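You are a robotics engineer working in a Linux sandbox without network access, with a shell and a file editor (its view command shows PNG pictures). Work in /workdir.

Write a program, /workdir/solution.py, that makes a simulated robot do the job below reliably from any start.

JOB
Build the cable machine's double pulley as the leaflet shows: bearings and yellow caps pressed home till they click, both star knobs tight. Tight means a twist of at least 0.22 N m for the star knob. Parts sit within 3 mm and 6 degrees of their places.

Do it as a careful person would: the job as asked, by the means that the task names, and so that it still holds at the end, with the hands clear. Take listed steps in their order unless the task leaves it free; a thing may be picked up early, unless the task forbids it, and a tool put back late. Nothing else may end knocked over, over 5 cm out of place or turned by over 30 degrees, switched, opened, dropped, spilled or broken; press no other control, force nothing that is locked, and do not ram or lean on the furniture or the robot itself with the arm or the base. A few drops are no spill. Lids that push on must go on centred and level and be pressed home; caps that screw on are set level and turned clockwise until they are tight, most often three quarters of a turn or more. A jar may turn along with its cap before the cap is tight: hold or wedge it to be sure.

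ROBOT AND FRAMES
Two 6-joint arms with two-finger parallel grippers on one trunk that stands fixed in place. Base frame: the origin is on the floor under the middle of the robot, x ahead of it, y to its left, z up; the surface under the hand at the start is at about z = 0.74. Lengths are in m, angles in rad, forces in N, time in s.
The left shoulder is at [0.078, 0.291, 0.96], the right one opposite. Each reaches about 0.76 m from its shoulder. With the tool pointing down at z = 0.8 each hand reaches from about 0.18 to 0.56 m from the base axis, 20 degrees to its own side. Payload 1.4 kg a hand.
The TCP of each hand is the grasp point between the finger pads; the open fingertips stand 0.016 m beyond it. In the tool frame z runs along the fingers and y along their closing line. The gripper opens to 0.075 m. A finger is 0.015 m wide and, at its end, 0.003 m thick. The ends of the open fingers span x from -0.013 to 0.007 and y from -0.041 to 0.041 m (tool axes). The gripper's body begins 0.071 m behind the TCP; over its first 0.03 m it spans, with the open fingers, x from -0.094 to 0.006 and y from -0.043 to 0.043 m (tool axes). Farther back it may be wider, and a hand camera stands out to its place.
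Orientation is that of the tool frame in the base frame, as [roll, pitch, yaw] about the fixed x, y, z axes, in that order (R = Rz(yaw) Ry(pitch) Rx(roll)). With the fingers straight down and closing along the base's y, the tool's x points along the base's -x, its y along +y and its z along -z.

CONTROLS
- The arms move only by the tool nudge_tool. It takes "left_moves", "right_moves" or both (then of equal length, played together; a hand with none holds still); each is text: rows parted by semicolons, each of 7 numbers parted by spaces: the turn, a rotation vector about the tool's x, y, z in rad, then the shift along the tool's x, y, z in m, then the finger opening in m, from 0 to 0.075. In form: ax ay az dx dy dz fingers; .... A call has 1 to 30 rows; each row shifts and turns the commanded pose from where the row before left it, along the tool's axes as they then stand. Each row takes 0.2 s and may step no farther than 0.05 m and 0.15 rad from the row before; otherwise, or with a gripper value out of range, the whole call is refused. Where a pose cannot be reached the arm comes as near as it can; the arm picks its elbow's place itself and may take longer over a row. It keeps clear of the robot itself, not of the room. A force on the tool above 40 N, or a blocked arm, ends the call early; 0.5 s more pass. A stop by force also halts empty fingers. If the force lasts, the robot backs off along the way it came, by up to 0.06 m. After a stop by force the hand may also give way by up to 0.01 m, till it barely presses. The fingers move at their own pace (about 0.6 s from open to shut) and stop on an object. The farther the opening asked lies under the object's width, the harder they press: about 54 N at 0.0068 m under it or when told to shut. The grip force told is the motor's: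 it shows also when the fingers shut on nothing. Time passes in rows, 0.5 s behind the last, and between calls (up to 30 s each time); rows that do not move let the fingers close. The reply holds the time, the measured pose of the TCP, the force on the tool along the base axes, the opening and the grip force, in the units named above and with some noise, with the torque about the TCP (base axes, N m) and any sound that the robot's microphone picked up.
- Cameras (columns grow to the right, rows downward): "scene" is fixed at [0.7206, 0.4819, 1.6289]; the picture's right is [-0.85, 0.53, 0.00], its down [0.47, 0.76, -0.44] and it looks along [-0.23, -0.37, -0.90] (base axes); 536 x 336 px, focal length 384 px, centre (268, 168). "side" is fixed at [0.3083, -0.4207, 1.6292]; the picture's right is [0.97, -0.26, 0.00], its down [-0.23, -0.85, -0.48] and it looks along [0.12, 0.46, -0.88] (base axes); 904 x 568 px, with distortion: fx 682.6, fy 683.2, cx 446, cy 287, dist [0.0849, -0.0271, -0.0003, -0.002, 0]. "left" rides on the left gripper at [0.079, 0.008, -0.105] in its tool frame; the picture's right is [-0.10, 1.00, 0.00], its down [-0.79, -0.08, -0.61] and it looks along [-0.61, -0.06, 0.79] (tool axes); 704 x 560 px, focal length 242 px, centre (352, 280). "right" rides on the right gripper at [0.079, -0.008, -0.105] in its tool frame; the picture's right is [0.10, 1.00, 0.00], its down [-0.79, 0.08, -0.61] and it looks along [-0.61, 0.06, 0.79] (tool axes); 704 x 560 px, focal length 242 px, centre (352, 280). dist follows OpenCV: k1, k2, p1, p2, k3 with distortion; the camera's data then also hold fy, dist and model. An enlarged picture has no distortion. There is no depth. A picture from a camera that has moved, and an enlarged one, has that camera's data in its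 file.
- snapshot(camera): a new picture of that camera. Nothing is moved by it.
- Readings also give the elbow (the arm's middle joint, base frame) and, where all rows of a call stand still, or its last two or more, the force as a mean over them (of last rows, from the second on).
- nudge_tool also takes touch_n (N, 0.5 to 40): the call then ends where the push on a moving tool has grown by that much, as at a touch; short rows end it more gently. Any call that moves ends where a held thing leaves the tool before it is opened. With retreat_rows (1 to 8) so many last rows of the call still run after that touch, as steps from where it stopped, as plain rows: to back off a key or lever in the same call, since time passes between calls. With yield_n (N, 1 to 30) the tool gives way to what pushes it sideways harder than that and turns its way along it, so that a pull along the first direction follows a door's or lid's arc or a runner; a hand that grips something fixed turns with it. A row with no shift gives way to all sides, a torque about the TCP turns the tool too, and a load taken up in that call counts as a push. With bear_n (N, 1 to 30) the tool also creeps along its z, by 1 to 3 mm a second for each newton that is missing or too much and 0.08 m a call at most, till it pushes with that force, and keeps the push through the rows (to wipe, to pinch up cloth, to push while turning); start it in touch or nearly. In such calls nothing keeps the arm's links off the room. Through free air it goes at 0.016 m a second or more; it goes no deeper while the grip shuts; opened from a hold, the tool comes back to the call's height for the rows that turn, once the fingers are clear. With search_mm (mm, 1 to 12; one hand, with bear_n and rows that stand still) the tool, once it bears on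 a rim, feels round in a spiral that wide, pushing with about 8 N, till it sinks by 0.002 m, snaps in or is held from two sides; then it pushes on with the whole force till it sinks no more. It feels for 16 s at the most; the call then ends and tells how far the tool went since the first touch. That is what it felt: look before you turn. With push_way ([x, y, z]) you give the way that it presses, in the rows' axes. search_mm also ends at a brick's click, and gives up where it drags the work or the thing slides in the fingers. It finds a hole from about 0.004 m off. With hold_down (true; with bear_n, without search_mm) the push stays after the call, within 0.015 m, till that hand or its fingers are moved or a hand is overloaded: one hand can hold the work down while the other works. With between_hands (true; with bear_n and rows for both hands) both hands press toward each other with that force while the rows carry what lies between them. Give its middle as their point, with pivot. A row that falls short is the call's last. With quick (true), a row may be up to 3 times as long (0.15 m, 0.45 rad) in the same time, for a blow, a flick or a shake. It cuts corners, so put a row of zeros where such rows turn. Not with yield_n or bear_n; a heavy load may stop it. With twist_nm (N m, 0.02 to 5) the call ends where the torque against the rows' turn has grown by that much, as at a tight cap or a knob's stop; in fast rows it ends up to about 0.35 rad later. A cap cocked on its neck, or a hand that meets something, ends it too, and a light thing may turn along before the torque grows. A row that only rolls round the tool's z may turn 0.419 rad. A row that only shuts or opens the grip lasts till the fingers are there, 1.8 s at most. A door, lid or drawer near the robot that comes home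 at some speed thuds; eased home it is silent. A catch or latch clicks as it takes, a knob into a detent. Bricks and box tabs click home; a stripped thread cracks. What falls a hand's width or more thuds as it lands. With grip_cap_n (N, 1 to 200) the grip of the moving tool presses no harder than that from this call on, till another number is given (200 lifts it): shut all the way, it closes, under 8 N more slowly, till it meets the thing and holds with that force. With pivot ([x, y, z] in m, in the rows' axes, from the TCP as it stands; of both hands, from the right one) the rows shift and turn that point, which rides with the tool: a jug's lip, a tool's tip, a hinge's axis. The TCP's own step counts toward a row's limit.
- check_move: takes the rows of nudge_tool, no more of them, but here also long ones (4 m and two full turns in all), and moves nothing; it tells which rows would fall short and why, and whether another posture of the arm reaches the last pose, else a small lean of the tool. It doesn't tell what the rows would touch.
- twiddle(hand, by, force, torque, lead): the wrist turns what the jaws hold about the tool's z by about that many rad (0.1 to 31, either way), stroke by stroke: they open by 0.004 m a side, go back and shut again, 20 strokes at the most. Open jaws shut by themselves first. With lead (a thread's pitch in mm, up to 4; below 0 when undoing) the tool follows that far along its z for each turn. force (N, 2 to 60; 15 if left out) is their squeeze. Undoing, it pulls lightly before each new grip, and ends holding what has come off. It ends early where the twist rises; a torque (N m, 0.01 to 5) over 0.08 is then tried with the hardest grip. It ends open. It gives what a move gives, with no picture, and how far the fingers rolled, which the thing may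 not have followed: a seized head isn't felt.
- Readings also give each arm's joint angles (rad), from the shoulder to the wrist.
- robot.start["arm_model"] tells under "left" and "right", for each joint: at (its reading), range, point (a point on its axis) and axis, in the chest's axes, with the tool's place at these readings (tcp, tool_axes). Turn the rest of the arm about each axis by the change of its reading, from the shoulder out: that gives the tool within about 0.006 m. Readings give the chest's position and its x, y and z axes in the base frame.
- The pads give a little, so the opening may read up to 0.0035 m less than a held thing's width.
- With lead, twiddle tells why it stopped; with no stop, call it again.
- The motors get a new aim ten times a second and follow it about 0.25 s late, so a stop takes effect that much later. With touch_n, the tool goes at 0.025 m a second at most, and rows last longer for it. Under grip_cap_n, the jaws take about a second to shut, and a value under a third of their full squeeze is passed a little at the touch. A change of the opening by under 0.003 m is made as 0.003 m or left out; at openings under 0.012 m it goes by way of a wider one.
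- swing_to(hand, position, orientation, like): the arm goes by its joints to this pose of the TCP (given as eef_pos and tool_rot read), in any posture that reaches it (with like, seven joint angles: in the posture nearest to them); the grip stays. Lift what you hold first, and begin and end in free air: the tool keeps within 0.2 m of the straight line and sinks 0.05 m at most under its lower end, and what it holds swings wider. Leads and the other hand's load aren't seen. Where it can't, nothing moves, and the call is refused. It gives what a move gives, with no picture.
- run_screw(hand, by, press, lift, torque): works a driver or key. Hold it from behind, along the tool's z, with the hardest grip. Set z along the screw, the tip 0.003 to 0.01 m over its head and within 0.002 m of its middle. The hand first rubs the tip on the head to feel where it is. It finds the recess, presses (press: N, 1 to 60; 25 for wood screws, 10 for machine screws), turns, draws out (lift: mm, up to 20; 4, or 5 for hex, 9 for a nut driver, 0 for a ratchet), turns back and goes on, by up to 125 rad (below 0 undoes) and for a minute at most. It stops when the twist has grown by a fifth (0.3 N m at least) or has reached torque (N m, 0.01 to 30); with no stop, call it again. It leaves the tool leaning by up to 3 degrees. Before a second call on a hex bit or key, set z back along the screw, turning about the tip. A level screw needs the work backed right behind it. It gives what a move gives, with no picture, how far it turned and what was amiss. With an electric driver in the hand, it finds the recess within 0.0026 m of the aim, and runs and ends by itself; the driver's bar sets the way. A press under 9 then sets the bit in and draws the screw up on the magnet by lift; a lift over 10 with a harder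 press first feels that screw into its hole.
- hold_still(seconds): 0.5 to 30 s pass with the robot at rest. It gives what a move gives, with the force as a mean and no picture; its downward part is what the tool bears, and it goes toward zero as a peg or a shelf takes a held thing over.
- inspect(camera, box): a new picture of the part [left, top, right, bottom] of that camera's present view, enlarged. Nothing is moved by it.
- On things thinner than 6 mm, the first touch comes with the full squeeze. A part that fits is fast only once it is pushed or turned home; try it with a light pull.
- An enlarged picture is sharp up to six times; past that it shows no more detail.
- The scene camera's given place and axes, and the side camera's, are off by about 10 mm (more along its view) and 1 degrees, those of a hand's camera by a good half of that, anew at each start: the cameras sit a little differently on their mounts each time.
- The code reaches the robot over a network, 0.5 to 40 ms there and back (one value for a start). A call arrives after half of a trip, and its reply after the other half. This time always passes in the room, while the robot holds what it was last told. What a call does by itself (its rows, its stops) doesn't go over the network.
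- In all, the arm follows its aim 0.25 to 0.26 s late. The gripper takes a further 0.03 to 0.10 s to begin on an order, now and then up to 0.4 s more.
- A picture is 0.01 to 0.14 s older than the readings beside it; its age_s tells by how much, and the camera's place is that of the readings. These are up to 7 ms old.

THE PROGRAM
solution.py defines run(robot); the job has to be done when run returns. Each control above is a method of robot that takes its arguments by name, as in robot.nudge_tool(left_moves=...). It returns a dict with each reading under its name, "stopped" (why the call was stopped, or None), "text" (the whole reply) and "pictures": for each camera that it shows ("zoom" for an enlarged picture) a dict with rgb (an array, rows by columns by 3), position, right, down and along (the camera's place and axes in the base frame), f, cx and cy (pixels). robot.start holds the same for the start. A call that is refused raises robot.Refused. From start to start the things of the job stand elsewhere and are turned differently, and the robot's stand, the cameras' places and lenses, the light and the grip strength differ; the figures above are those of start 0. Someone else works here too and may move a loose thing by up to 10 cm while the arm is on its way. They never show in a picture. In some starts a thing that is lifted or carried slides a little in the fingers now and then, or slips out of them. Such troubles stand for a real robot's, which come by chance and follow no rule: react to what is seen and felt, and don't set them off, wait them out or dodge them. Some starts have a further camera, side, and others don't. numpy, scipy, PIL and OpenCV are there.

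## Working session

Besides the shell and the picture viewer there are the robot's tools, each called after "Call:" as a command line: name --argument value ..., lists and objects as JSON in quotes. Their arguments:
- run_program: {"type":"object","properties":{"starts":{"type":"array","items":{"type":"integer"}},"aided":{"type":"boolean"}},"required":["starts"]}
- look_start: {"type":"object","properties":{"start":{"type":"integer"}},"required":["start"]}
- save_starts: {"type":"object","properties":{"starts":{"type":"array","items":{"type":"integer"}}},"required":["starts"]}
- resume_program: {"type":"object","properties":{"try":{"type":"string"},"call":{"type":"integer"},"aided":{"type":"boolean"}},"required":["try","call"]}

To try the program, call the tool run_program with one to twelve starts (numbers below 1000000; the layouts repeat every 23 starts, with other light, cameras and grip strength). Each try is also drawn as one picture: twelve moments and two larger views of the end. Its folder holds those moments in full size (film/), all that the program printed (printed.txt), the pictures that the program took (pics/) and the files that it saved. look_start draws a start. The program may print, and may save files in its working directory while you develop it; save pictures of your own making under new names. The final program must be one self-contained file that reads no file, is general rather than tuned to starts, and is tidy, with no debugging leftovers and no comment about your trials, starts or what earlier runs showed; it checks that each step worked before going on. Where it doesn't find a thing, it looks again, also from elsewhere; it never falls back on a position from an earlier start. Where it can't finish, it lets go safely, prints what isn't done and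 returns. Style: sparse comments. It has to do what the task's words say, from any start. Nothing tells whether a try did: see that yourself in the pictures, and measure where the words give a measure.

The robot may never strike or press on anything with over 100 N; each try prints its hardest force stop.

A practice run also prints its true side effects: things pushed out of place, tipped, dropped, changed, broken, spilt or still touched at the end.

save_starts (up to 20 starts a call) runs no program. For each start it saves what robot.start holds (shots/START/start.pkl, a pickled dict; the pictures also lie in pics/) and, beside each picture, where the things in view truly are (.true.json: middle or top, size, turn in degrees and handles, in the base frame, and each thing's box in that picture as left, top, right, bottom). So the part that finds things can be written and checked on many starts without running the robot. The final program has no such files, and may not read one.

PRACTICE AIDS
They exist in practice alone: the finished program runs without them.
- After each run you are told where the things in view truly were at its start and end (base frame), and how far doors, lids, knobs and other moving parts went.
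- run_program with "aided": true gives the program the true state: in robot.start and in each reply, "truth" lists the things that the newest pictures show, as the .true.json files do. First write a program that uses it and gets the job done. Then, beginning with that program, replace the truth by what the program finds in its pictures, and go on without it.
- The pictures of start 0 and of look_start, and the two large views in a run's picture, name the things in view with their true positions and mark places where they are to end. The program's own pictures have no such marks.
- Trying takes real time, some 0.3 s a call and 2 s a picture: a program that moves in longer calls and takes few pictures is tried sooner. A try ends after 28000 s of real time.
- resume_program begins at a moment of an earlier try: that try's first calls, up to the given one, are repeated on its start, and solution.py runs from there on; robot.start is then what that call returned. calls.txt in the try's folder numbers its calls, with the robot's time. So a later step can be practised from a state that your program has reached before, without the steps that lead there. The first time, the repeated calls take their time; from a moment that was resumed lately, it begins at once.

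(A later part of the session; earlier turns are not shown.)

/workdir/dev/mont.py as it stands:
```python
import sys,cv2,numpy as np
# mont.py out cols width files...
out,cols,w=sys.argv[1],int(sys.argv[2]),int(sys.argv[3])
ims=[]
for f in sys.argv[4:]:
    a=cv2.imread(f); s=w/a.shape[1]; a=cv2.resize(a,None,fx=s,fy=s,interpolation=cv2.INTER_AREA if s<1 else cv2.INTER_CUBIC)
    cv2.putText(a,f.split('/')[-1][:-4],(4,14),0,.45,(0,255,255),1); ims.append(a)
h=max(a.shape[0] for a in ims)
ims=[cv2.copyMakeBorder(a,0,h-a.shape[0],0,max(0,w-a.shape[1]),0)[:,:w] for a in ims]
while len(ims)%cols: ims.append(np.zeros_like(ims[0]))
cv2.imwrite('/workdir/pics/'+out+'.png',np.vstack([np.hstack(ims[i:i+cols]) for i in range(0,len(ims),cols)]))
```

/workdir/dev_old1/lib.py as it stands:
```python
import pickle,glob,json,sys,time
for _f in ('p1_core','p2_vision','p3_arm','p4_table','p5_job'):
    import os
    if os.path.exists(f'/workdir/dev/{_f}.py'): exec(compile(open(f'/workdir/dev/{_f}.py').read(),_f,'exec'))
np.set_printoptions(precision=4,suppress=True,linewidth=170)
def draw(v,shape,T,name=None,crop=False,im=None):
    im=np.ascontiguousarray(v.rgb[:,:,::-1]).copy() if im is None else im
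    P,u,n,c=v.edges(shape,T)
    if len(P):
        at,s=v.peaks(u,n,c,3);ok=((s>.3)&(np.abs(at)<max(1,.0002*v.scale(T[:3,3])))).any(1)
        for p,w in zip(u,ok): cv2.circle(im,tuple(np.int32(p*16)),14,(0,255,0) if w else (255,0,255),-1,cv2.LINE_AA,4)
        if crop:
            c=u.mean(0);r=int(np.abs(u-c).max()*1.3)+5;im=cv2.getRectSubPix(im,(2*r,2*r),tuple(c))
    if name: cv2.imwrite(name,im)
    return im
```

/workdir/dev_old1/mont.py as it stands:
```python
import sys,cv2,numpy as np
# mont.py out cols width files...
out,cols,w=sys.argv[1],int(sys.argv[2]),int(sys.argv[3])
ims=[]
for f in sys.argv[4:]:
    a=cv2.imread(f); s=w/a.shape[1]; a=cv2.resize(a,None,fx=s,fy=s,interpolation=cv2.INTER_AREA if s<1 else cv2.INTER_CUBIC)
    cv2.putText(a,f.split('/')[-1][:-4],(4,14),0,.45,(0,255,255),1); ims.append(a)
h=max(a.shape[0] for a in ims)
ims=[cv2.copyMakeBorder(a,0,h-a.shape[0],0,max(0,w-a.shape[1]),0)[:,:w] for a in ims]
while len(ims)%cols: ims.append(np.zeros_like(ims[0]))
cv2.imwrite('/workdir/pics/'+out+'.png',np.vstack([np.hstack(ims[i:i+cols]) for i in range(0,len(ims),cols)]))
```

Call:
run_program --starts '[0,1,2,3,4,5,6,7,8,9,10,11]'

```text
start 0: the program ran to its end; ended at 2892 s after 1836 calls; force stops 0; side effects: none; picture: runs/019_start0/film.png
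truly, at the start (base frame, m): axle plate middle [0.417, 0.072, 0.77], turned 5.0 degrees; axle spacer middle [0.66, 0.389, 0.744], turned 80.0 degrees; axle spacer middle [0.537, 0.415, 0.744], turned -82.0 degrees; cable sheave middle [0.378, 0.289, 0.749], turned 163.0 degrees; axle spacer middle [0.385, 0.161, 0.744], turned 104.0 degrees; axle spacer middle [0.57, 0.069, 0.744], turned 14.0 degrees; cable sheave middle [0.51, 0.176, 0.749], turned 15.0 degrees; guard sleeve middle [0.303, -0.021, 0.757], turned 18.0 degrees; guard sleeve middle [0.469, -0.016, 0.757], turned -133.0 degrees; guard sleeve middle [0.537, -0.251, 0.757], turned -175.0 degrees; cover plate middle [0.655, 0.116, 0.756], turned -94.0 degrees; ball bearing middle [0.623, 0.253, 0.744], turned -138.0 degrees; star knob middle [0.571, -0.136, 0.752], turned 52.0 degrees; ball bearing middle [0.565, 0.328, 0.744], turned 137.0 degrees; star knob middle [0.406, -0.257, 0.752], turned 115.0 degrees; post cap middle [0.614, -0.258, 0.747], turned -130.0 degrees
truly, at the end (base frame, m): axle plate middle [0.352, -0.005, 0.77], turned 76.0 degrees; axle spacer middle [0.363, 0.035, 0.775], turned -15.0 degrees; axle spacer middle [0.343, -0.045, 0.749], turned 178.0 degrees; cable sheave middle [0.362, 0.035, 0.762], turned 59.0 degrees; axle spacer middle [0.362, 0.035, 0.749], turned -1.0 degrees; axle spacer middle [0.342, -0.045, 0.775], turned -63.0 degrees; cable sheave middle [0.342, -0.045, 0.762], turned -46.0 degrees; guard sleeve middle [0.372, 0.073, 0.762], turned -40.0 degrees; guard sleeve middle [0.333, -0.084, 0.762], turned 169.0 degrees; guard sleeve middle [0.352, -0.005, 0.762], turned -100.0 degrees; cover plate middle [0.353, -0.004, 0.782], turned 76.0 degrees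; ball bearing middle [0.362, 0.035, 0.766], turned 116.0 degrees; star knob middle [0.342, -0.045, 0.796], turned 92.0 degrees; ball bearing middle [0.342, -0.045, 0.766], turned 26.0 degrees; star knob middle [0.363, 0.035, 0.796], turned 137.0 degrees; post cap middle [0.354, -0.069, 0.791], turned -49.0 degrees
Not mounted: 1 x cap

start 1: the program ran to its end; ended at 3151 s after 2061 calls; force stops 0; side effects: none; picture: runs/019_start1/film.png
truly, at the start (base frame, m): axle plate middle [0.305, 0.154, 0.77], turned 178.0 degrees; axle spacer middle [0.563, 0.169, 0.744], turned -130.0 degrees; axle spacer middle [0.496, 0.255, 0.744], turned 34.0 degrees; cable sheave middle [0.506, 0.431, 0.749], turned -72.0 degrees; axle spacer middle [0.355, 0.387, 0.744], turned 74.0 degrees; axle spacer middle [0.529, 0.318, 0.744], turned 135.0 degrees; cable sheave middle [0.509, 0.574, 0.749], turned -6.0 degrees; guard sleeve middle [0.631, -0.084, 0.757], turned -28.0 degrees; guard sleeve middle [0.544, 0.031, 0.757], turned 89.0 degrees; guard sleeve middle [0.361, -0.01, 0.757], turned -132.0 degrees; cover plate middle [0.66, 0.109, 0.756], turned -89.0 degrees; ball bearing middle [0.48, 0.099, 0.744], turned 116.0 degrees; star knob middle [0.536, -0.292, 0.752], turned -17.0 degrees; ball bearing middle [0.571, 0.236, 0.744], turned 155.0 degrees; star knob middle [0.523, -0.052, 0.752], turned -84.0 degrees; post cap middle [0.565, -0.141, 0.747], turned -1.0 degrees
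truly, at the end (base frame, m): axle plate middle [0.321, 0.082, 0.77], turned -115.0 degrees; axle spacer middle [0.304, 0.044, 0.749], turned 129.0 degrees; axle spacer middle [0.303, 0.045, 0.775], turned -90.0 degrees; cable sheave middle [0.338, 0.12, 0.762], turned 163.0 degrees; axle spacer middle [0.338, 0.119, 0.749], turned -55.0 degrees; axle spacer middle [0.338, 0.119, 0.775], turned 21.0 degrees; cable sheave middle [0.303, 0.045, 0.762], turned -148.0 degrees; guard sleeve middle [0.354, 0.155, 0.762], turned 15.0 degrees; guard sleeve middle [0.32, 0.081, 0.762], turned -15.0 degrees; guard sleeve middle [0.286, 0.008, 0.762], turned -112.0 degrees; cover plate middle [0.32, 0.083, 0.782], turned 65.0 degrees; ball bearing middle [0.338, 0.12, 0.766], turned 135.0 degrees; star knob middle [0.303, 0.045, 0.796], turned 44.0 degrees; ball bearing middle [0.303, 0.045, 0.766], turned 59.0 degrees; star knob middle [0.338, 0.119, 0.796], turned -72.0 degrees; post cap middle [0.281, 0.03, 0.791], turned 41.0 degrees
Not mounted: 1 x cap

start 2: the program ran to its end; ended at 2360 s after 1423 calls; force stops 0; side effects: none; picture: runs/019_start2/film.png
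truly, at the start (base frame, m): axle plate middle [0.486, 0.064, 0.77], turned -86.0 degrees; axle spacer middle [0.567, 0.224, 0.744], turned -60.0 degrees; axle spacer middle [0.364, 0.057, 0.744], turned 26.0 degrees; cable sheave middle [0.563, 0.31, 0.749], turned 54.0 degrees; axle spacer middle [0.276, 0.228, 0.744], turned 97.0 degrees; axle spacer middle [0.49, 0.188, 0.744], turned 20.0 degrees; cable sheave middle [0.54, 0.462, 0.749], turned -61.0 degrees; guard sleeve middle [0.573, -0.107, 0.757], turned -168.0 degrees; guard sleeve middle [0.381, -0.185, 0.757], turned 97.0 degrees; guard sleeve middle [0.622, -0.207, 0.757], turned 51.0 degrees; cover plate middle [0.646, 0.083, 0.756], turned -92.0 degrees; ball bearing middle [0.379, 0.138, 0.744], turned 17.0 degrees; star knob middle [0.349, -0.009, 0.752], turned -15.0 degrees; ball bearing middle [0.648, 0.268, 0.744], turned 4.0 degrees; star knob middle [0.645, -0.275, 0.752], turned -174.0 degrees; post cap middle [0.671, -0.151, 0.747], turned -162.0 degrees
truly, at the end (base frame, m): axle plate middle [0.281, 0.048, 0.77], turned -107.0 degrees; axle spacer middle [0.269, 0.009, 0.775], turned -152.0 degrees; axle spacer middle [0.293, 0.088, 0.749], turned 38.0 degrees; cable sheave middle [0.293, 0.088, 0.762], turned -53.0 degrees; axle spacer middle [0.293, 0.088, 0.775], turned 94.0 degrees; axle spacer middle [0.268, 0.009, 0.749], turned -74.0 degrees; cable sheave middle [0.268, 0.008, 0.762], turned 177.0 degrees; guard sleeve middle [0.28, 0.048, 0.762], turned -120.0 degrees; guard sleeve middle [0.305, 0.125, 0.762], turned 146.0 degrees; guard sleeve middle [0.257, -0.029, 0.762], turned 95.0 degrees; cover plate middle [0.281, 0.048, 0.782], turned 73.0 degrees; ball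 bearing middle [0.293, 0.088, 0.766], turned 25.0 degrees; star knob middle [0.293, 0.087, 0.796], turned -125.0 degrees; ball bearing middle [0.268, 0.008, 0.766], turned -105.0 degrees; star knob middle [0.269, 0.009, 0.796], turned -82.0 degrees; post cap middle [0.257, -0.029, 0.792], turned -109.0 degrees
The double pulley is built.

start 3: the program ran to its end; ended at 2463 s after 1450 calls; force stops 0; side effects: none; picture: runs/019_start3/film.png
truly, at the start (base frame, m): axle plate middle [0.377, 0.177, 0.77], turned 62.0 degrees; axle spacer middle [0.44, 0.053, 0.744], turned 150.0 degrees; axle spacer middle [0.428, 0.324, 0.744], turned -22.0 degrees; cable sheave middle [0.505, 0.33, 0.749], turned -175.0 degrees; axle spacer middle [0.532, 0.152, 0.744], turned -145.0 degrees; axle spacer middle [0.668, 0.288, 0.744], turned 179.0 degrees; cable sheave middle [0.694, 0.452, 0.749], turned 73.0 degrees; guard sleeve middle [0.392, 0.037, 0.757], turned -28.0 degrees; guard sleeve middle [0.666, -0.251, 0.757], turned -94.0 degrees; guard sleeve middle [0.628, -0.077, 0.757], turned -123.0 degrees; cover plate middle [0.621, 0.089, 0.756], turned -91.0 degrees; ball bearing middle [0.506, 0.26, 0.744], turned -72.0 degrees; star knob middle [0.404, -0.211, 0.752], turned 88.0 degrees; ball bearing middle [0.525, 0.5, 0.744], turned 103.0 degrees; star knob middle [0.529, 0.085, 0.752], turned 43.0 degrees; post cap middle [0.571, -0.178, 0.747], turned 42.0 degrees
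truly, at the end (base frame, m): axle plate middle [0.316, -0.007, 0.77], turned 69.0 degrees; axle spacer middle [0.301, -0.046, 0.749], turned 173.0 degrees; axle spacer middle [0.301, -0.045, 0.775], turned -133.0 degrees; cable sheave middle [0.301, -0.045, 0.762], turned 75.0 degrees; axle spacer middle [0.331, 0.031, 0.749], turned 117.0 degrees; axle spacer middle [0.331, 0.031, 0.775], turned 58.0 degrees; cable sheave middle [0.331, 0.032, 0.762], turned -50.0 degrees; guard sleeve middle [0.287, -0.083, 0.762], turned -104.0 degrees; guard sleeve middle [0.345, 0.068, 0.762], turned -56.0 degrees; guard sleeve middle [0.316, -0.007, 0.762], turned -88.0 degrees; cover plate middle [0.316, -0.007, 0.782], turned 69.0 degrees; ball bearing middle [0.301, -0.045, 0.766], turned 180.0 degrees; star knob middle [0.301, -0.045, 0.796], turned 143.0 degrees; ball bearing middle [0.331, 0.032, 0.766], turned -36.0 degrees; star knob middle [0.331, 0.031, 0.796], turned -27.0 degrees; post cap middle [0.287, -0.083, 0.792], turned 102.0 degrees
The double pulley is built.

start 4: the program ran to its end; ended at 2235 s after 1311 calls; force stops 0; side effects: none; picture: runs/019_start4/film.png
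truly, at the start (base frame, m): axle plate middle [0.512, 0.108, 0.77], turned -86.0 degrees; axle spacer middle [0.677, 0.178, 0.744], turned -179.0 degrees; axle spacer middle [0.599, 0.189, 0.744], turned 139.0 degrees; cable sheave middle [0.354, 0.441, 0.749], turned 157.0 degrees; axle spacer middle [0.419, 0.322, 0.744], turned 64.0 degrees; axle spacer middle [0.368, 0.206, 0.744], turned -145.0 degrees; cable sheave middle [0.613, 0.269, 0.749], turned -61.0 degrees; guard sleeve middle [0.469, 0.248, 0.757], turned 134.0 degrees; guard sleeve middle [0.555, -0.249, 0.757], turned -76.0 degrees; guard sleeve middle [0.721, -0.076, 0.757], turned 124.0 degrees; cover plate middle [0.598, 0.059, 0.756], turned -88.0 degrees; ball bearing middle [0.577, 0.378, 0.744], turned -101.0 degrees; star knob middle [0.605, -0.085, 0.752], turned -26.0 degrees; ball bearing middle [0.65, 0.42, 0.744], turned -49.0 degrees; star knob middle [0.416, 0.129, 0.752], turned 144.0 degrees; post cap middle [0.474, -0.239, 0.747], turned 153.0 degrees
truly, at the end (base frame, m): axle plate middle [0.299, 0.003, 0.77], turned -77.0 degrees; axle spacer middle [0.308, -0.037, 0.775], turned 134.0 degrees; axle spacer middle [0.308, -0.037, 0.749], turned 61.0 degrees; cable sheave middle [0.308, -0.037, 0.762], turned 49.0 degrees; axle spacer middle [0.29, 0.043, 0.775], turned -31.0 degrees; axle spacer middle [0.29, 0.043, 0.749], turned 151.0 degrees; cable sheave middle [0.29, 0.044, 0.762], turned -138.0 degrees; guard sleeve middle [0.281, 0.082, 0.762], turned 59.0 degrees; guard sleeve middle [0.299, 0.004, 0.762], turned 31.0 degrees; guard sleeve middle [0.318, -0.075, 0.762], turned 179.0 degrees; cover plate middle [0.299, 0.003, 0.782], turned -77.0 degrees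; ball bearing middle [0.29, 0.044, 0.766], turned 174.0 degrees; star knob middle [0.308, -0.037, 0.796], turned 41.0 degrees; ball bearing middle [0.308, -0.037, 0.766], turned -141.0 degrees; star knob middle [0.289, 0.043, 0.796], turned 64.0 degrees; post cap middle [0.299, 0.003, 0.792], turned -109.0 degrees
The double pulley is built.

start 5: the program ran to its end; ended at 1669 s after 1084 calls; force stops 0; side effects: none; picture: runs/019_start5/film.png
truly, at the start (base frame, m): axle plate middle [0.337, 0.344, 0.77], turned -134.0 degrees; axle spacer middle [0.536, 0.272, 0.744], turned 87.0 degrees; axle spacer middle [0.242, 0.698, 0.744], turned 122.0 degrees; cable sheave middle [0.204, 0.56, 0.749], turned 171.0 degrees; axle spacer middle [0.42, 0.728, 0.744], turned 137.0 degrees; axle spacer middle [0.128, 0.68, 0.744], turned 179.0 degrees; cable sheave middle [0.426, 0.587, 0.749], turned -44.0 degrees; guard sleeve middle [0.459, 0.063, 0.757], turned 177.0 degrees; guard sleeve middle [0.623, 0.313, 0.757], turned 155.0 degrees; guard sleeve middle [0.654, 0.291, 0.757], turned 110.0 degrees; cover plate middle [0.514, 0.459, 0.756], turned -42.0 degrees; ball bearing middle [0.481, 0.292, 0.744], turned -171.0 degrees; star knob middle [0.343, 0.117, 0.752], turned -109.0 degrees; ball bearing middle [0.217, 0.335, 0.744], turned 96.0 degrees; star knob middle [0.5, 0.364, 0.752], turned -29.0 degrees; post cap middle [0.584, 0.157, 0.747], turned -90.0 degrees
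truly, at the end (base frame, m): axle plate middle [0.416, 0.352, 0.77], turned -106.0 degrees; axle spacer middle [0.405, 0.312, 0.749], turned 160.0 degrees; axle spacer middle [0.405, 0.312, 0.775], turned 138.0 degrees; cable sheave middle [0.427, 0.391, 0.762], turned -146.0 degrees; axle spacer middle [0.428, 0.391, 0.775], turned -134.0 degrees; axle spacer middle [0.427, 0.392, 0.749], turned 177.0 degrees; cable sheave middle [0.405, 0.313, 0.762], turned -13.0 degrees; guard sleeve middle [0.394, 0.274, 0.762], turned -86.0 degrees; guard sleeve middle [0.416, 0.352, 0.762], turned -129.0 degrees; guard sleeve middle [0.438, 0.429, 0.762], turned 177.0 degrees; cover plate middle [0.416, 0.351, 0.782], turned 74.0 degrees; ball bearing middle [0.405, 0.313, 0.766], turned -96.0 degrees; star knob middle [0.405, 0.312, 0.796], turned -9.0 degrees; ball bearing middle [0.427, 0.391, 0.766], turned 162.0 degrees; star knob middle [0.55, 0.359, 0.752], turned -171.0 degrees; post cap middle [0.584, 0.157, 0.747], turned -90.0 degrees
Not mounted: 1 x star knob, 3 x cap

start 6: the program ran to its end; ended at 1015 s after 677 calls; force stops 0; side effects: none; picture: runs/019_start6/film.png
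truly, at the start (base frame, m): axle plate middle [0.442, 0.066, 0.77], turned 165.0 degrees; axle spacer middle [0.542, 0.253, 0.744], turned -9.0 degrees; axle spacer middle [0.453, 0.234, 0.744], turned -53.0 degrees; cable sheave middle [0.635, 0.346, 0.749], turned 7.0 degrees; axle spacer middle [0.601, 0.1, 0.744], turned 30.0 degrees; axle spacer middle [0.424, 0.297, 0.744], turned 73.0 degrees; cable sheave middle [0.539, 0.434, 0.749], turned -153.0 degrees; guard sleeve middle [0.52, -0.242, 0.757], turned 171.0 degrees; guard sleeve middle [0.42, -0.303, 0.757], turned 168.0 degrees; guard sleeve middle [0.673, -0.189, 0.757], turned -46.0 degrees; cover plate middle [0.663, 0.175, 0.756], turned -91.0 degrees; ball bearing middle [0.38, 0.323, 0.744], turned -93.0 degrees; star knob middle [0.289, -0.012, 0.752], turned -175.0 degrees; ball bearing middle [0.573, 0.162, 0.744], turned 150.0 degrees; star knob middle [0.664, -0.072, 0.752], turned 10.0 degrees; post cap middle [0.381, -0.078, 0.747], turned 99.0 degrees
truly, at the end (base frame, m): axle plate middle [0.352, 0.055, 0.77], turned 106.0 degrees; axle spacer middle [0.341, 0.094, 0.749], turned -86.0 degrees; axle spacer middle [0.34, 0.094, 0.775], turned -126.0 degrees; cable sheave middle [0.363, 0.016, 0.762], turned -83.0 degrees; axle spacer middle [0.363, 0.016, 0.775], turned -30.0 degrees; axle spacer middle [0.363, 0.015, 0.749], turned -2.0 degrees; cable sheave middle [0.34, 0.094, 0.762], turned 140.0 degrees; guard sleeve middle [0.352, 0.055, 0.762], turned -90.0 degrees; guard sleeve middle [0.33, 0.134, 0.762], turned -93.0 degrees; guard sleeve middle [0.373, -0.022, 0.762], turned 41.0 degrees; cover plate middle [0.664, 0.168, 0.756], turned -90.0 degrees; ball bearing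 middle [0.363, 0.016, 0.766], turned -167.0 degrees; star knob middle [0.289, -0.012, 0.752], turned -175.0 degrees; ball bearing middle [0.34, 0.094, 0.766], turned 89.0 degrees; star knob middle [0.664, -0.072, 0.752], turned 10.0 degrees; post cap middle [0.381, -0.078, 0.747], turned 99.0 degrees
Not mounted: 1 x cover plate, 2 x star knob, 3 x cap

start 7: the program ran to its end; ended at 2186 s after 1341 calls; force stops 0; side effects: none; picture: runs/019_start7/film.png
truly, at the start (base frame, m): axle plate middle [0.559, 0.056, 0.77], turned -93.0 degrees; axle spacer middle [0.669, 0.283, 0.744], turned -79.0 degrees; axle spacer middle [0.461, 0.188, 0.744], turned -139.0 degrees; cable sheave middle [0.445, 0.286, 0.749], turned 146.0 degrees; axle spacer middle [0.388, 0.044, 0.744], turned 172.0 degrees; axle spacer middle [0.564, 0.207, 0.744], turned 150.0 degrees; cable sheave middle [0.748, 0.315, 0.749], turned 112.0 degrees; guard sleeve middle [0.499, -0.049, 0.757], turned -74.0 degrees; guard sleeve middle [0.515, -0.327, 0.757], turned -159.0 degrees; guard sleeve middle [0.657, -0.326, 0.757], turned 35.0 degrees; cover plate middle [0.682, 0.149, 0.756], turned -92.0 degrees; ball bearing middle [0.567, 0.487, 0.744], turned 119.0 degrees; star knob middle [0.48, 0.076, 0.752], turned 100.0 degrees; ball bearing middle [0.505, 0.41, 0.744], turned -130.0 degrees; star knob middle [0.471, -0.214, 0.752], turned -86.0 degrees; post cap middle [0.476, -0.263, 0.747], turned 8.0 degrees
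truly, at the end (base frame, m): axle plate middle [0.318, -0.001, 0.77], turned -94.0 degrees; axle spacer middle [0.32, 0.04, 0.775], turned -171.0 degrees; axle spacer middle [0.315, -0.042, 0.749], turned 137.0 degrees; cable sheave middle [0.315, -0.041, 0.762], turned 53.0 degrees; axle spacer middle [0.32, 0.04, 0.749], turned 107.0 degrees; axle spacer middle [0.315, -0.042, 0.775], turned 71.0 degrees; cable sheave middle [0.32, 0.04, 0.762], turned 21.0 degrees; guard sleeve middle [0.312, -0.082, 0.762], turned -138.0 degrees; guard sleeve middle [0.317, -0.001, 0.762], turned -74.0 degrees; guard sleeve middle [0.323, 0.08, 0.762], turned 123.0 degrees; cover plate middle [0.318, -0.001, 0.782], turned 86.0 degrees; ball bearing middle [0.32, 0.04, 0.766], turned 0.0 degrees; star knob middle [0.321, 0.04, 0.796], turned 69.0 degrees; ball bearing middle [0.315, -0.041, 0.766], turned 123.0 degrees; star knob middle [0.315, -0.041, 0.796], turned -14.0 degrees; post cap middle [0.324, 0.08, 0.792], turned 76.0 degrees
The double pulley is built.

start 8: the program ran to its end; ended at 2858 s after 1844 calls; force stops 1, the hardest at 40 N; side effects: none; picture: runs/019_start8/film.png
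truly, at the start (base frame, m): axle plate middle [0.419, 0.024, 0.77], turned -8.0 degrees; axle spacer middle [0.67, 0.101, 0.744], turned 64.0 degrees; axle spacer middle [0.447, -0.133, 0.744], turned 18.0 degrees; cable sheave middle [0.596, 0.258, 0.749], turned -137.0 degrees; axle spacer middle [0.256, 0.233, 0.744], turned 96.0 degrees; axle spacer middle [0.467, 0.099, 0.744], turned -174.0 degrees; cable sheave middle [0.485, 0.191, 0.749], turned -77.0 degrees; guard sleeve middle [0.622, -0.26, 0.757], turned 143.0 degrees; guard sleeve middle [0.526, -0.409, 0.757], turned -18.0 degrees; guard sleeve middle [0.61, 0.156, 0.757], turned -56.0 degrees; cover plate middle [0.623, -0.03, 0.756], turned -90.0 degrees; ball bearing middle [0.558, -0.051, 0.744], turned -13.0 degrees; star knob middle [0.452, -0.214, 0.752], turned 158.0 degrees; ball bearing middle [0.533, 0.411, 0.744], turned -122.0 degrees; star knob middle [0.393, -0.291, 0.752], turned 38.0 degrees; post cap middle [0.538, -0.213, 0.747], turned 165.0 degrees
truly, at the end (base frame, m): axle plate middle [0.319, -0.001, 0.77], turned 71.0 degrees; axle spacer middle [0.331, 0.038, 0.775], turned -14.0 degrees; axle spacer middle [0.306, -0.039, 0.749], turned 60.0 degrees; cable sheave middle [0.332, 0.039, 0.762], turned 118.0 degrees; axle spacer middle [0.305, -0.039, 0.775], turned 78.0 degrees; axle spacer middle [0.331, 0.038, 0.749], turned 106.0 degrees; cable sheave middle [0.305, -0.039, 0.762], turned -170.0 degrees; guard sleeve middle [0.345, 0.076, 0.762], turned -150.0 degrees; guard sleeve middle [0.319, 0.0, 0.762], turned 67.0 degrees; guard sleeve middle [0.294, -0.077, 0.762], turned -137.0 degrees; cover plate middle [0.319, 0.0, 0.782], turned -108.0 degrees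; ball bearing middle [0.305, -0.039, 0.766], turned 28.0 degrees; star knob middle [0.306, -0.04, 0.796], turned 178.0 degrees; ball bearing middle [0.332, 0.039, 0.766], turned 119.0 degrees; star knob middle [0.332, 0.038, 0.796], turned 100.0 degrees; post cap middle [0.293, -0.078, 0.792], turned -149.0 degrees
Not mounted: 1 x cap

start 9: the program ran to its end; ended at 931 s after 609 calls; force stops 0; side effects: none; picture: runs/019_start9/film.png
truly, at the start (base frame, m): axle plate middle [0.343, 0.125, 0.77], turned 110.0 degrees; axle spacer middle [0.462, 0.281, 0.744], turned 46.0 degrees; axle spacer middle [0.363, 0.475, 0.744], turned 114.0 degrees; cable sheave middle [0.494, 0.553, 0.749], turned -16.0 degrees; axle spacer middle [0.397, 0.346, 0.744], turned -28.0 degrees; axle spacer middle [0.436, 0.157, 0.744], turned -127.0 degrees; cable sheave middle [0.538, 0.412, 0.749], turned -77.0 degrees; guard sleeve middle [0.657, -0.253, 0.757], turned -72.0 degrees; guard sleeve middle [0.517, 0.127, 0.757], turned 77.0 degrees; guard sleeve middle [0.485, -0.085, 0.757], turned -150.0 degrees; cover plate middle [0.633, 0.24, 0.756], turned -88.0 degrees; ball bearing middle [0.633, 0.407, 0.744], turned -13.0 degrees; star knob middle [0.616, -0.108, 0.752], turned -35.0 degrees; ball bearing middle [0.529, 0.171, 0.744], turned 86.0 degrees; star knob middle [0.454, 0.037, 0.752], turned -49.0 degrees; post cap middle [0.636, 0.084, 0.747], turned 58.0 degrees
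truly, at the end (base frame, m): axle plate middle [0.309, -0.005, 0.77], turned 75.0 degrees; axle spacer middle [0.298, -0.045, 0.749], turned -60.0 degrees; axle spacer middle [0.319, 0.035, 0.749], turned -20.0 degrees; cable sheave middle [0.319, 0.035, 0.762], turned -156.0 degrees; axle spacer middle [0.298, -0.045, 0.775], turned -150.0 degrees; axle spacer middle [0.319, 0.035, 0.775], turned 144.0 degrees; cable sheave middle [0.298, -0.044, 0.762], turned 157.0 degrees; guard sleeve middle [0.287, -0.083, 0.762], turned 4.0 degrees; guard sleeve middle [0.309, -0.004, 0.762], turned -11.0 degrees; guard sleeve middle [0.329, 0.073, 0.762], turned -102.0 degrees; cover plate middle [0.633, 0.229, 0.756], turned -88.0 degrees; ball bearing middle [0.319, 0.035, 0.766], turned -135.0 degrees; star knob middle [0.616, -0.108, 0.752], turned -35.0 degrees; ball bearing middle [0.298, -0.044, 0.766], turned -57.0 degrees; star knob middle [0.454, 0.037, 0.752], turned -49.0 degrees; post cap middle [0.636, 0.084, 0.747], turned 58.0 degrees
Not mounted: 1 x cover plate, 2 x star knob, 3 x cap

start 10: the program ran to its end; ended at 2497 s after 1461 calls; force stops 0; side effects: none; picture: runs/019_start10/film.png
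truly, at the start (base frame, m): axle plate middle [0.539, 0.242, 0.77], turned -98.0 degrees; axle spacer middle [0.579, 0.387, 0.744], turned -141.0 degrees; axle spacer middle [0.446, 0.391, 0.744], turned 169.0 degrees; cable sheave middle [0.48, 0.519, 0.749], turned -33.0 degrees; axle spacer middle [0.401, 0.37, 0.744], turned 139.0 degrees; axle spacer middle [0.701, 0.373, 0.744], turned -47.0 degrees; cable sheave middle [0.611, 0.552, 0.749], turned 72.0 degrees; guard sleeve middle [0.671, -0.185, 0.757], turned 26.0 degrees; guard sleeve middle [0.64, -0.039, 0.757], turned 28.0 degrees; guard sleeve middle [0.466, -0.222, 0.757], turned 143.0 degrees; cover plate middle [0.665, 0.217, 0.756], turned -85.0 degrees; ball bearing middle [0.524, 0.017, 0.744], turned 86.0 degrees; star knob middle [0.463, -0.111, 0.752], turned 165.0 degrees; ball bearing middle [0.355, 0.205, 0.744], turned 144.0 degrees; star knob middle [0.623, 0.025, 0.752], turned 175.0 degrees; post cap middle [0.429, 0.025, 0.747], turned 114.0 degrees
truly, at the end (base frame, m): axle plate middle [0.32, 0.001, 0.77], turned -109.0 degrees; axle spacer middle [0.307, -0.038, 0.775], turned 110.0 degrees; axle spacer middle [0.308, -0.038, 0.749], turned 45.0 degrees; cable sheave middle [0.307, -0.038, 0.762], turned -172.0 degrees; axle spacer middle [0.333, 0.039, 0.749], turned 15.0 degrees; axle spacer middle [0.333, 0.04, 0.775], turned -151.0 degrees; cable sheave middle [0.333, 0.04, 0.762], turned -66.0 degrees; guard sleeve middle [0.347, 0.078, 0.762], turned 99.0 degrees; guard sleeve middle [0.321, 0.001, 0.762], turned 69.0 degrees; guard sleeve middle [0.294, -0.076, 0.762], turned -161.0 degrees; cover plate middle [0.321, 0.0, 0.782], turned 71.0 degrees; ball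 bearing middle [0.307, -0.038, 0.766], turned 6.0 degrees; star knob middle [0.307, -0.038, 0.796], turned -138.0 degrees; ball bearing middle [0.333, 0.04, 0.766], turned 46.0 degrees; star knob middle [0.334, 0.04, 0.796], turned 74.0 degrees; post cap middle [0.295, -0.076, 0.792], turned 50.0 degrees
The double pulley is built.

start 11: the program ran to its end; ended at 1636 s after 1058 calls; force stops 0; side effects: none; picture: runs/019_start11/film.png
truly, at the start (base frame, m): axle plate middle [0.498, -0.031, 0.77], turned -87.0 degrees; axle spacer middle [0.406, 0.113, 0.744], turned 8.0 degrees; axle spacer middle [0.417, 0.052, 0.744], turned -109.0 degrees; cable sheave middle [0.631, 0.166, 0.749], turned 53.0 degrees; axle spacer middle [0.661, 0.038, 0.744], turned 163.0 degrees; axle spacer middle [0.348, -0.072, 0.744], turned -123.0 degrees; cable sheave middle [0.446, 0.314, 0.749], turned 38.0 degrees; guard sleeve middle [0.435, -0.478, 0.757], turned -66.0 degrees; guard sleeve middle [0.653, -0.056, 0.757], turned -173.0 degrees; guard sleeve middle [0.426, -0.196, 0.757], turned 176.0 degrees; cover plate middle [0.582, -0.034, 0.756], turned -95.0 degrees; ball bearing middle [0.535, 0.255, 0.744], turned 36.0 degrees; star knob middle [0.541, -0.273, 0.752], turned 135.0 degrees; ball bearing middle [0.426, -0.063, 0.744], turned -32.0 degrees; star knob middle [0.455, -0.334, 0.752], turned -92.0 degrees; post cap middle [0.616, -0.225, 0.747], turned 65.0 degrees
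truly, at the end (base frame, m): axle plate middle [0.226, -0.078, 0.77], turned -88.0 degrees; axle spacer middle [0.228, -0.119, 0.749], turned -50.0 degrees; axle spacer middle [0.225, -0.037, 0.749], turned -62.0 degrees; cable sheave middle [0.227, -0.118, 0.762], turned -25.0 degrees; axle spacer middle [0.227, -0.119, 0.775], turned 92.0 degrees; axle spacer middle [0.225, -0.036, 0.775], turned -152.0 degrees; cable sheave middle [0.225, -0.037, 0.762], turned -52.0 degrees; guard sleeve middle [0.226, -0.078, 0.762], turned 55.0 degrees; guard sleeve middle [0.228, -0.158, 0.762], turned -177.0 degrees; guard sleeve middle [0.224, 0.003, 0.762], turned -118.0 degrees; cover plate middle [0.227, -0.078, 0.782], turned -88.0 degrees; ball bearing middle [0.227, -0.118, 0.766], turned -36.0 degrees; star knob middle [0.541, -0.273, 0.752], turned 135.0 degrees; ball bearing middle [0.225, -0.037, 0.766], turned -77.0 degrees; star knob middle [0.225, -0.037, 0.798], turned -6.0 degrees; post cap middle [0.616, -0.225, 0.747], turned 65.0 degrees
Not mounted: 2 x star knob, 3 x cap
```

```bash
cd /workdir; for s in 0 1 2 3 4 5 6 7 8 9 10 11; do echo "== $s"; grep "FAILED\|CRASH\|END\|blocked \[" runs/019_start$s/out.txt | cut -c1-150 | sed "s/'//g" | awk '{k=$0; sub(/^[0-9\/]* /,"",k); if(k==p){n++}else{if(n)print "   x"n" more"; n=0; print}; p=k} END{if(n)print "   x"n" more"}' | head -24; done
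```

```text
== 0
70/16 FAILED the spacer is not where it was [mount, fetch, pick, measure, see_thing]
169/32 blocked [-1.9 -0.6 0.2]
191/34 blocked [-2.3 0.6 0.7]
201/37 blocked [-4.7 -0.3 0.9]
310/57 FAILED stopped in row 7 (left hand): the held thing left the tool; the commanded pose is now the measured one [mount, thread, lift, foll
686/131 blocked [0.6 -0.3 -0.9]
1336/179 FAILED the cap is not on its post [mount, height_on_post]
1460/195 blocked [7.1 -5.6 -0.6]
1476/199 blocked [4.0 -1.2 0.7]
1512/204 blocked [7.2 -2.3 0.5]
1583/221 FAILED no cap can be fetched [mount, fetch]
   x5 more
1836/256 END 16 sim 2892 real 5527 cpu 177
== 1
573/104 FAILED the cover plate is not between the fingers [mount, fetch, bring, carry, pick, grip]
   x1 more
1375/168 blocked [6.5 0.9 0.4]
1392/173 blocked [6.0 0.9 0.4]
1414/179 FAILED the cap is not on its post [mount, height_on_post]
1505/193 blocked [9.9 -3.2 4.2]
1529/197 blocked [10.2 0.7 4.4]
1553/201 blocked [4.5 0.3 4.0]
1577/205 blocked [8.1 -0.2 4.0]
1616/210 blocked [8.3 2.7 4.3]
1640/214 blocked [7.8 2.5 4.1]
1644/217 FAILED the cap does not go on its post [mount, thread]
1808/244 FAILED no cap can be fetched [mount, fetch]
   x5 more
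2061/279 END 16 sim 3150 real 6296 cpu 153
== 2
589/114 blocked [1.0 1.0 0.1]
871/130 FAILED the star knob is not tight [mount, screw]
1357/184 blocked [-5.3 0.3 0.8]
1369/188 blocked [-6.4 -0.8 1.0]
1393/192 blocked [-8.2 -3.2 -0.7]
1423/200 END 17 sim 2360 real 4744 cpu 60
== 3
818/133 FAILED the star knob is not on its post [mount, screw, height_on_post]
905/142 FAILED the star knob is not tight [mount, screw]
1276/174 blocked [3.5 -0.8 0.4]
1334/185 blocked [2.2 -0.8 1.2]
1358/189 blocked [3.3 -0.5 0.9]
1371/193 blocked [4.5 -0.3 0.7]
1450/209 END 17 sim 2462 real 4858 cpu 97
== 4
81/18 FAILED the spacer is not where it was [mount, fetch, pick, measure, see_thing]
1311/190 END 17 sim 2235 real 4454 cpu 95
== 5
192/41 FAILED the bearing is not where it was [mount, fetch, pick, measure, see_thing]
394/78 blocked [2.1 -0.3 0.6]
572/112 FAILED stopped in row 4 (left hand): the held thing left the tool; the commanded pose is now the measured one [mount, thread, follow, _
891/146 FAILED the star knob is not where it was [mount, fetch, pick, measure, see_thing]
956/159 FAILED no star knob can be fetched [mount, fetch]
973/162 FAILED the star knob is not where it was [mount, fetch, pick, measure, see_thing]
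1022/169 FAILED no star knob can be fetched [mount, fetch]
1041/173 FAILED the star knob is not where it was [mount, fetch, pick, measure, see_thing]
1081/179 FAILED the star knob is not where it was [mount, fetch, bring, carry, pick, measure, see_thing]
1084/179 END 13 sim 1669 real 2724 cpu 113
== 6
127/28 FAILED the sheave is not seen in the hand [mount, thread, see_load]
226/46 FAILED the sheave is not where it was [mount, fetch, pick, measure, see_thing]
431/89 blocked [7.1 -0.5 0.8]
603/120 FAILED stopped in row 4 (left hand): the held thing left the tool; the commanded pose is now the measured one [mount, fetch, bring, car
619/122 FAILED there is no way to move the cover plate [mount, fetch, bring, carry]
   x4 more
677/130 END 11 sim 1015 real 1293 cpu 87
== 7
616/117 FAILED the star knob is not where it was [mount, fetch, pick, measure, see_thing]
1341/190 END 17 sim 2186 real 4256 cpu 63
== 8
205/43 FAILED the sheave is not on its post [mount, height_on_post]
355/70 FAILED the bearing is not on its post [mount, height_on_post]
1275/175 blocked [6.0 -1.1 0.8]
1302/180 blocked [6.9 -2.1 0.8]
1321/185 FAILED the cap is not on its post [mount, height_on_post]
1413/199 blocked [3.4 -1.8 3.9]
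1467/205 blocked [7.3 -4.5 3.8]
1506/210 blocked [5.7 -1.2 4.3]
1592/227 FAILED no cap can be fetched [mount, fetch]
   x5 more
1844/262 END 16 sim 2858 real 6086 cpu 173
== 9
537/103 FAILED stopped in row 12 (left hand): the held thing left the tool; the commanded pose is now the measured one [mount, fetch, bring, ca
551/105 FAILED there is no way to move the cover plate [mount, fetch, bring, carry]
   x4 more
609/113 END 11 sim 931 real 1156 cpu 71
== 10
882/136 FAILED the star knob is not tight [mount, screw]
971/149 blocked [-0.9 -0.4 0.5]
986/151 blocked [-2.2 0.3 0.9]
998/153 blocked [-4.5 -0.1 -0.4]
1353/191 FAILED the left arm does not reach [mount, fetch, bring, carry, pick, straddle, poised, need]
1461/205 END 17 sim 2497 real 4805 cpu 102
== 11
291/59 FAILED stopped in row 6 (left hand): the held thing left the tool; the commanded pose is now the measured one [mount, thread, lift, foll
928/144 FAILED the right arm does not reach [mount, screw, twist, _logged, play]
960/148 FAILED no arm reaches the post of the star knob [mount, hover]
   x4 more
1058/162 END 12 sim 1636 real 2436 cpu 93
```

```bash
cd /workdir; for s in 1; do echo "== $s"; awk '/PICK cap/{f=1} f' runs/019_start$s/out.txt | grep -v "cand\|slab" | cut -c1-170 | head -110; done
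```

```text
== 1
1342/161 PICK cap right yaw 15 tilt 27 [573.8 -141.1 740.0]
1345/162 thing cap q 0.95 n 86 [-1.6 -1.2 6.3 -14.3 -10.9 -4.3] [559.5 -152.0 735.7]
1347/163 thing cap q 0.95 n 86 [-1.5 0.1 -3.2 -0.1 -1.0 -0.1] [559.4 -153.1 735.6]
1357/163 at [-3.7 -0.2 2.1]
1359/163 grip w 14.1 f 58
1361/164 load cap q 0.93 n 56 [4.6 11.0 -2.2 -0.0 -0.1 -0.3] w 14.1
1361/164 THREAD cap -0.081 cost 0.34 yaw 0 [3.7 -0.1 19.2] [-450.9 13.8 -892.5]
1363/165 plate right q 0.72 n 136 [-0.5 -2.0 4.3 -1.4 2.4 -0.4]
1364/166 load cap q 1.00 n 60 [-2.9 -1.6 1.8 1.1 -0.1 -1.7] w 14.1
1364/166 post q 0.83 n 35 [-0.0 -0.0 -0.0]
1366/167 plate right q 0.66 n 94 [-1.0 -0.0 -2.0 0.7 -0.9 0.1]
1371/168 plate right q 0.72 n 114 [-0.8 0.2 -1.0 0.3 -0.3 -0.2]
1371/168 aligned (0, 0) [0.1 -0.2 -0.6 -0.2] [1.4 -0.1 2.7]
1372/168 dipped [0.8 0.3 0.6]
1373/168 felt [2.0 0.2 0.5] [0.2 0.4 3.2]
1374/168 felt [4.1 0.4 0.4] [-0.8  0.4  3.8]
1375/168 felt [6.5 0.9 0.4] [-1.  -1.5  0.5]
1375/168 blocked [6.5 0.9 0.4]
1376/169 plate right q 0.73 n 120 [0.6 -0.5 5.4 -1.8 1.3 -0.5]
1377/170 load cap q 0.92 n 54 [-2.5 3.0 0.5 -0.1 0.0 0.1] w 14.1
1377/170 blocked at [6.3 -0.9 0.9]
1379/171 load cap q 1.00 n 60 [-4.5 1.5 2.0 0.2 0.0 -0.2] w 14.1
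1381/172 plate right q 0.70 n 130 [0.5 0.6 -4.4 0.9 -0.4 0.5]
1388/173 plate right q 0.74 n 106 [-0.6 -0.1 0.2 0.1 -0.2 0.1]
1388/173 aligned (0, 0) [0.4 -0.0 0.9 -0.7] [0.5 0.2 1.2]
1389/173 dipped [0.4 -0.0 0.2]
1390/173 felt [1.2 -0.0 0.2] [-1.4 -0.7  3.6]
1391/173 felt [3.4 0.0 0.4] [0.3 1.3 1.8]
1392/173 felt [6.0 0.9 0.4] [ 0.5 -0.1  1.9]
1392/173 blocked [6.0 0.9 0.4]
1393/174 plate right q 0.74 n 122 [-0.2 0.2 2.8 -1.1 0.4 -0.4]
1394/175 load cap q 0.92 n 54 [0.7 9.5 -0.1 -0.1 0.0 0.1] w 14.1
1394/175 blocked at [6.4 -0.0 0.7]
1396/176 load cap q 1.00 n 60 [0.0 0.7 0.1 0.1 0.0 -0.2] w 14.1
1398/177 plate right q 0.72 n 131 [1.0 0.6 -4.2 1.6 -0.5 0.1]
1404/178 plate right q 0.68 n 104 [0.1 -1.1 0.0 0.1 -0.1 0.1]
1404/178 aligned (2, 0) [0.0 0.2 0.5 -0.1] [2.6 -0.2 1.6]
1405/178 dipped [2.4 -0.0 0.6]
1406/178 felt [3.5 0.1 0.6] [ 0.  -0.2  3.4]
1407/178 felt [4.5 0.4 0.6] [-0.9 -1.3  2.3]
1408/178 felt [6.7 5.3 -4.6] [-0.8  0.3 -0.1]
1409/178 sunk [7.8 3.9 3.4] [-1.  -1.2 -0.9]
1410/178 sunk [7.8 3.4 1.6] [-0.5  1.  -0.4]
1414/179 plate right q 0.70 n 160 [0.9 0.1 1.4 -0.5 -0.2 -0.2]
1414/179 mounted cap q 0.37 n 34 [0.0 1.1 9.9] [-1.4 1.3 1000.0]
1414/179 FAILED the cap is not on its post ['mount', 'height_on_post']
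1428/181 plate left q 0.62 n 252 [-5.9 -5.6 -20.3 -6.8 -4.0 1.4]
1428/181 SURVEY 0 {'cap': 1}
1436/182 SURVEY 1 {'cap': 1}
1444/183 SURVEY 2 {'cap': 1}
1452/184 SURVEY 3 {'cap': 1}
1460/185 SURVEY 4 {'cap': 1}
1468/186 SURVEY 5 {'cap': 1}
1468/186 CHECKPOINT 14 sim 2384 real 4449 cpu 84
1471/187 plate right q 0.65 n 138 [5.5 4.6 0.5 -0.7 -1.4 -2.1]
1471/187 mounted cap q 0.33 n 30 [-0.0 1.5 10.0] [-1.0 0.6 1000.0]
1471/187 PICK cap right yaw 45 tilt 24 [326.2 -173.6 740.0]
1474/188 thing cap q 0.90 n 82 [0.4 -1.2 29.3 -6.3 -2.6 -2.0] [319.9 -176.2 738.0]
1476/189 thing cap q 0.91 n 84 [0.6 0.0 0.8 -0.6 -0.0 1.0] [319.3 -176.2 739.0]
1478/189 at [-2.4 -0.9 2.2]
1480/189 grip w 13.7 f 52
1482/190 load cap q 0.98 n 58 [4.1 10.8 -0.8 -0.6 -0.1 0.8] w 13.7
1482/190 THREAD cap -0.081 cost 0.60 yaw 0 [4.2 -0.1 19.6] [-415.8 3.8 -909.4]
1484/191 plate right q 0.68 n 141 [-0.5 0.6 -0.8 0.6 0.4 0.4]
1485/192 load cap q 0.98 n 60 [-5.3 -0.1 2.4 1.2 -0.0 -1.7] w 13.7
1485/192 post q 0.83 n 35 [-0.0 -0.0 -0.0]
1487/193 plate right q 0.70 n 126 [-2.1 -0.8 3.3 -1.0 0.4 -0.2]
1501/193 aligned (0, 0) [-1.2 -2.3 -2.5 2.3] [4.7 -0.5 4.6]
1502/193 dipped [4.2 -1.3 4.2]
1503/193 felt [6.6 -2.4 4.4] [-1.7 -1.6  0.8]
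1504/193 felt [9.8 -3.2 4.3] [-0.3  0.4  1.7]
1505/193 felt [9.9 -3.2 4.2] [0.2 0.  2.4]
1505/193 blocked [9.9 -3.2 4.2]
1506/194 plate right q 0.65 n 119 [0.8 1.2 0.7 -0.3 -0.1 -0.5]
1507/195 load cap q 0.93 n 55 [1.6 -2.8 -0.5 -0.2 -0.0 0.3] w 13.7
1507/195 blocked at [10.5 -3.3 4.5]
1509/196 load cap q 0.98 n 60 [-1.9 0.4 1.4 0.2 0.0 -0.3] w 13.7
1511/197 plate right q 0.71 n 127 [0.5 -0.4 -5.5 1.6 -0.4 0.4]
1525/197 aligned (0, 0) [-0.5 -1.5 -2.5 -3.2] [3.6 -0.1 4.6]
1526/197 dipped [3.5 -0.0 4.2]
1527/197 felt [4.1 -0.2 4.6] [ 0.6 -0.2  1.5]
1528/197 felt [5.6 0.7 4.3] [-3.8 -1.4  2.1]
1529/197 felt [10.2 0.7 4.4] [-0.4 -1.3  1.2]
1529/197 blocked [10.2 0.7 4.4]
1530/198 plate right q 0.69 n 124 [-1.0 -1.0 4.6 -0.9 0.0 -0.3]
1531/199 load cap q 0.95 n 56 [-0.6 -1.0 0.6 -0.2 0.0 0.2] w 13.7
1531/199 blocked at [10.8 0.1 4.6]
1533/200 load cap q 1.00 n 61 [-0.9 1.7 0.0 0.2 0.0 -0.2] w 13.7
1535/201 plate right q 0.71 n 125 [-0.4 0.9 -2.0 0.3 0.2 0.2]
1549/201 aligned (2, 0) [-1.0 0.4 -2.2 5.3] [3.9 -1.5 4.3]
1550/201 dipped [3.6 -1.4 3.9]
1551/201 felt [3.8 -1.3 4.0] [-0.6 -2.1  2.1]
1552/201 felt [4.0 -0.7 4.0] [-0.8 -1.8  3. ]
1553/201 felt [4.5 0.3 4.0] [-1.3 -2.   3.3]
1553/201 blocked [4.5 0.3 4.0]
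1554/202 plate right q 0.69 n 125 [0.4 -0.8 3.9 -0.9 0.9 -0.5]
1555/203 load cap q 0.93 n 55 [1.2 -3.5 2.2 -0.1 0.0 0.1] w 13.7
1555/203 blocked at [4.4 -0.6 4.5]
1557/204 load cap q 0.98 n 58 [0.9 -1.6 0.9 -0.1 -0.0 0.1] w 13.7
1559/205 plate right q 0.67 n 110 [-0.0 0.7 -2.4 0.5 -0.3 0.6]
1573/205 aligned (-2, 0) [-1.4 -2.4 -2.4 3.4] [2.7 -0.6 4.5]
1574/205 dipped [2.4 -1.7 3.8]
1575/205 felt [2.5 -2.1 4.0] [-0.1 -0.4  3.7]
1576/205 felt [4.1 -2.3 4.1] [-1.1 -1.3  1.2]
1577/205 felt [8.1 -0.2 4.0] [-0.4  0.1  0.2]
1577/205 blocked [8.1 -0.2 4.0]
1578/206 plate right q 0.68 n 122 [-0.1 -0.6 -1.3 0.6 -0.8 -0.4]
1579/207 load cap q 0.98 n 58 [1.2 -4.1 1.9 -0.0 -0.0 -0.0] w 13.7
1579/207 blocked at [8.6 0.6 4.4]
1581/208 load cap q 1.00 n 59 [0.2 0.0 -0.2 0.0 -0.0 -0.1] w 13.7
```

```bash
cd /workdir/dev; cat sh.py; python3 sh.py 019_start1 3 600 165 167 168 172 173 178
```

```text
from lib import *
# sh.py run_start cols width n n n : draws the last (or best) fit of each shape in these pictures
run=sys.argv[1];L=pickle.load(open(f'/workdir/runs/{run}/log.pkl','rb'))
KINDS={k.name:k for k in(SPACER,SHEAVE,BEARING,SLEEVE,KNOB,CAP,COVER,PLATE)}
def load(n,L=L,run=run):
    p=L['PICS'][n];v=View(dict(rgb=cv2.imread(f'/workdir/runs/{run}/v{n:03d}.jpg')[:,:,::-1],f=p['f'],cx=p['centre'][0]+.5,cy=p['centre'][1]+.5),p['T']);return v,p
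def setup(v,f):
    v.T=f['cam'];v.hand=f['hand'];v.screens=[(T,KINDS[k].solids) for T,k in f['screens'] if k]
if __name__=='__main__':
  out=[]
  for a in sys.argv[4:]:
    n=int(a.rstrip('r'));v,p=load(n);im=np.clip(v.rgb[:,:,::-1]*(110/max(v.rgb.mean(),60)),0,255).astype(np.uint8).copy();best={}
    for f in p['fits']:
        if f['shape'] not in best or f['quality']>best[f['shape']]['quality']: best[f['shape']]=f
    for k,f in best.items():
        shape=assembly(*[[Thing(KINDS[n],T) for n,T in g] for g in f['parts']]) if k=='assembly' else globals().get(k) if k!='shape' else None
        if shape and a[-1]!='r': setup(v,f);draw(v,shape,f['T'],im=im)
    cv2.imwrite(f'/tmp/{n}.png',im);out.append(f'/tmp/{n}.png')
  os.system('python3 /workdir/dev/mont.py m %s %s %s'%(sys.argv[2],sys.argv[3],' '.join(out)))
```

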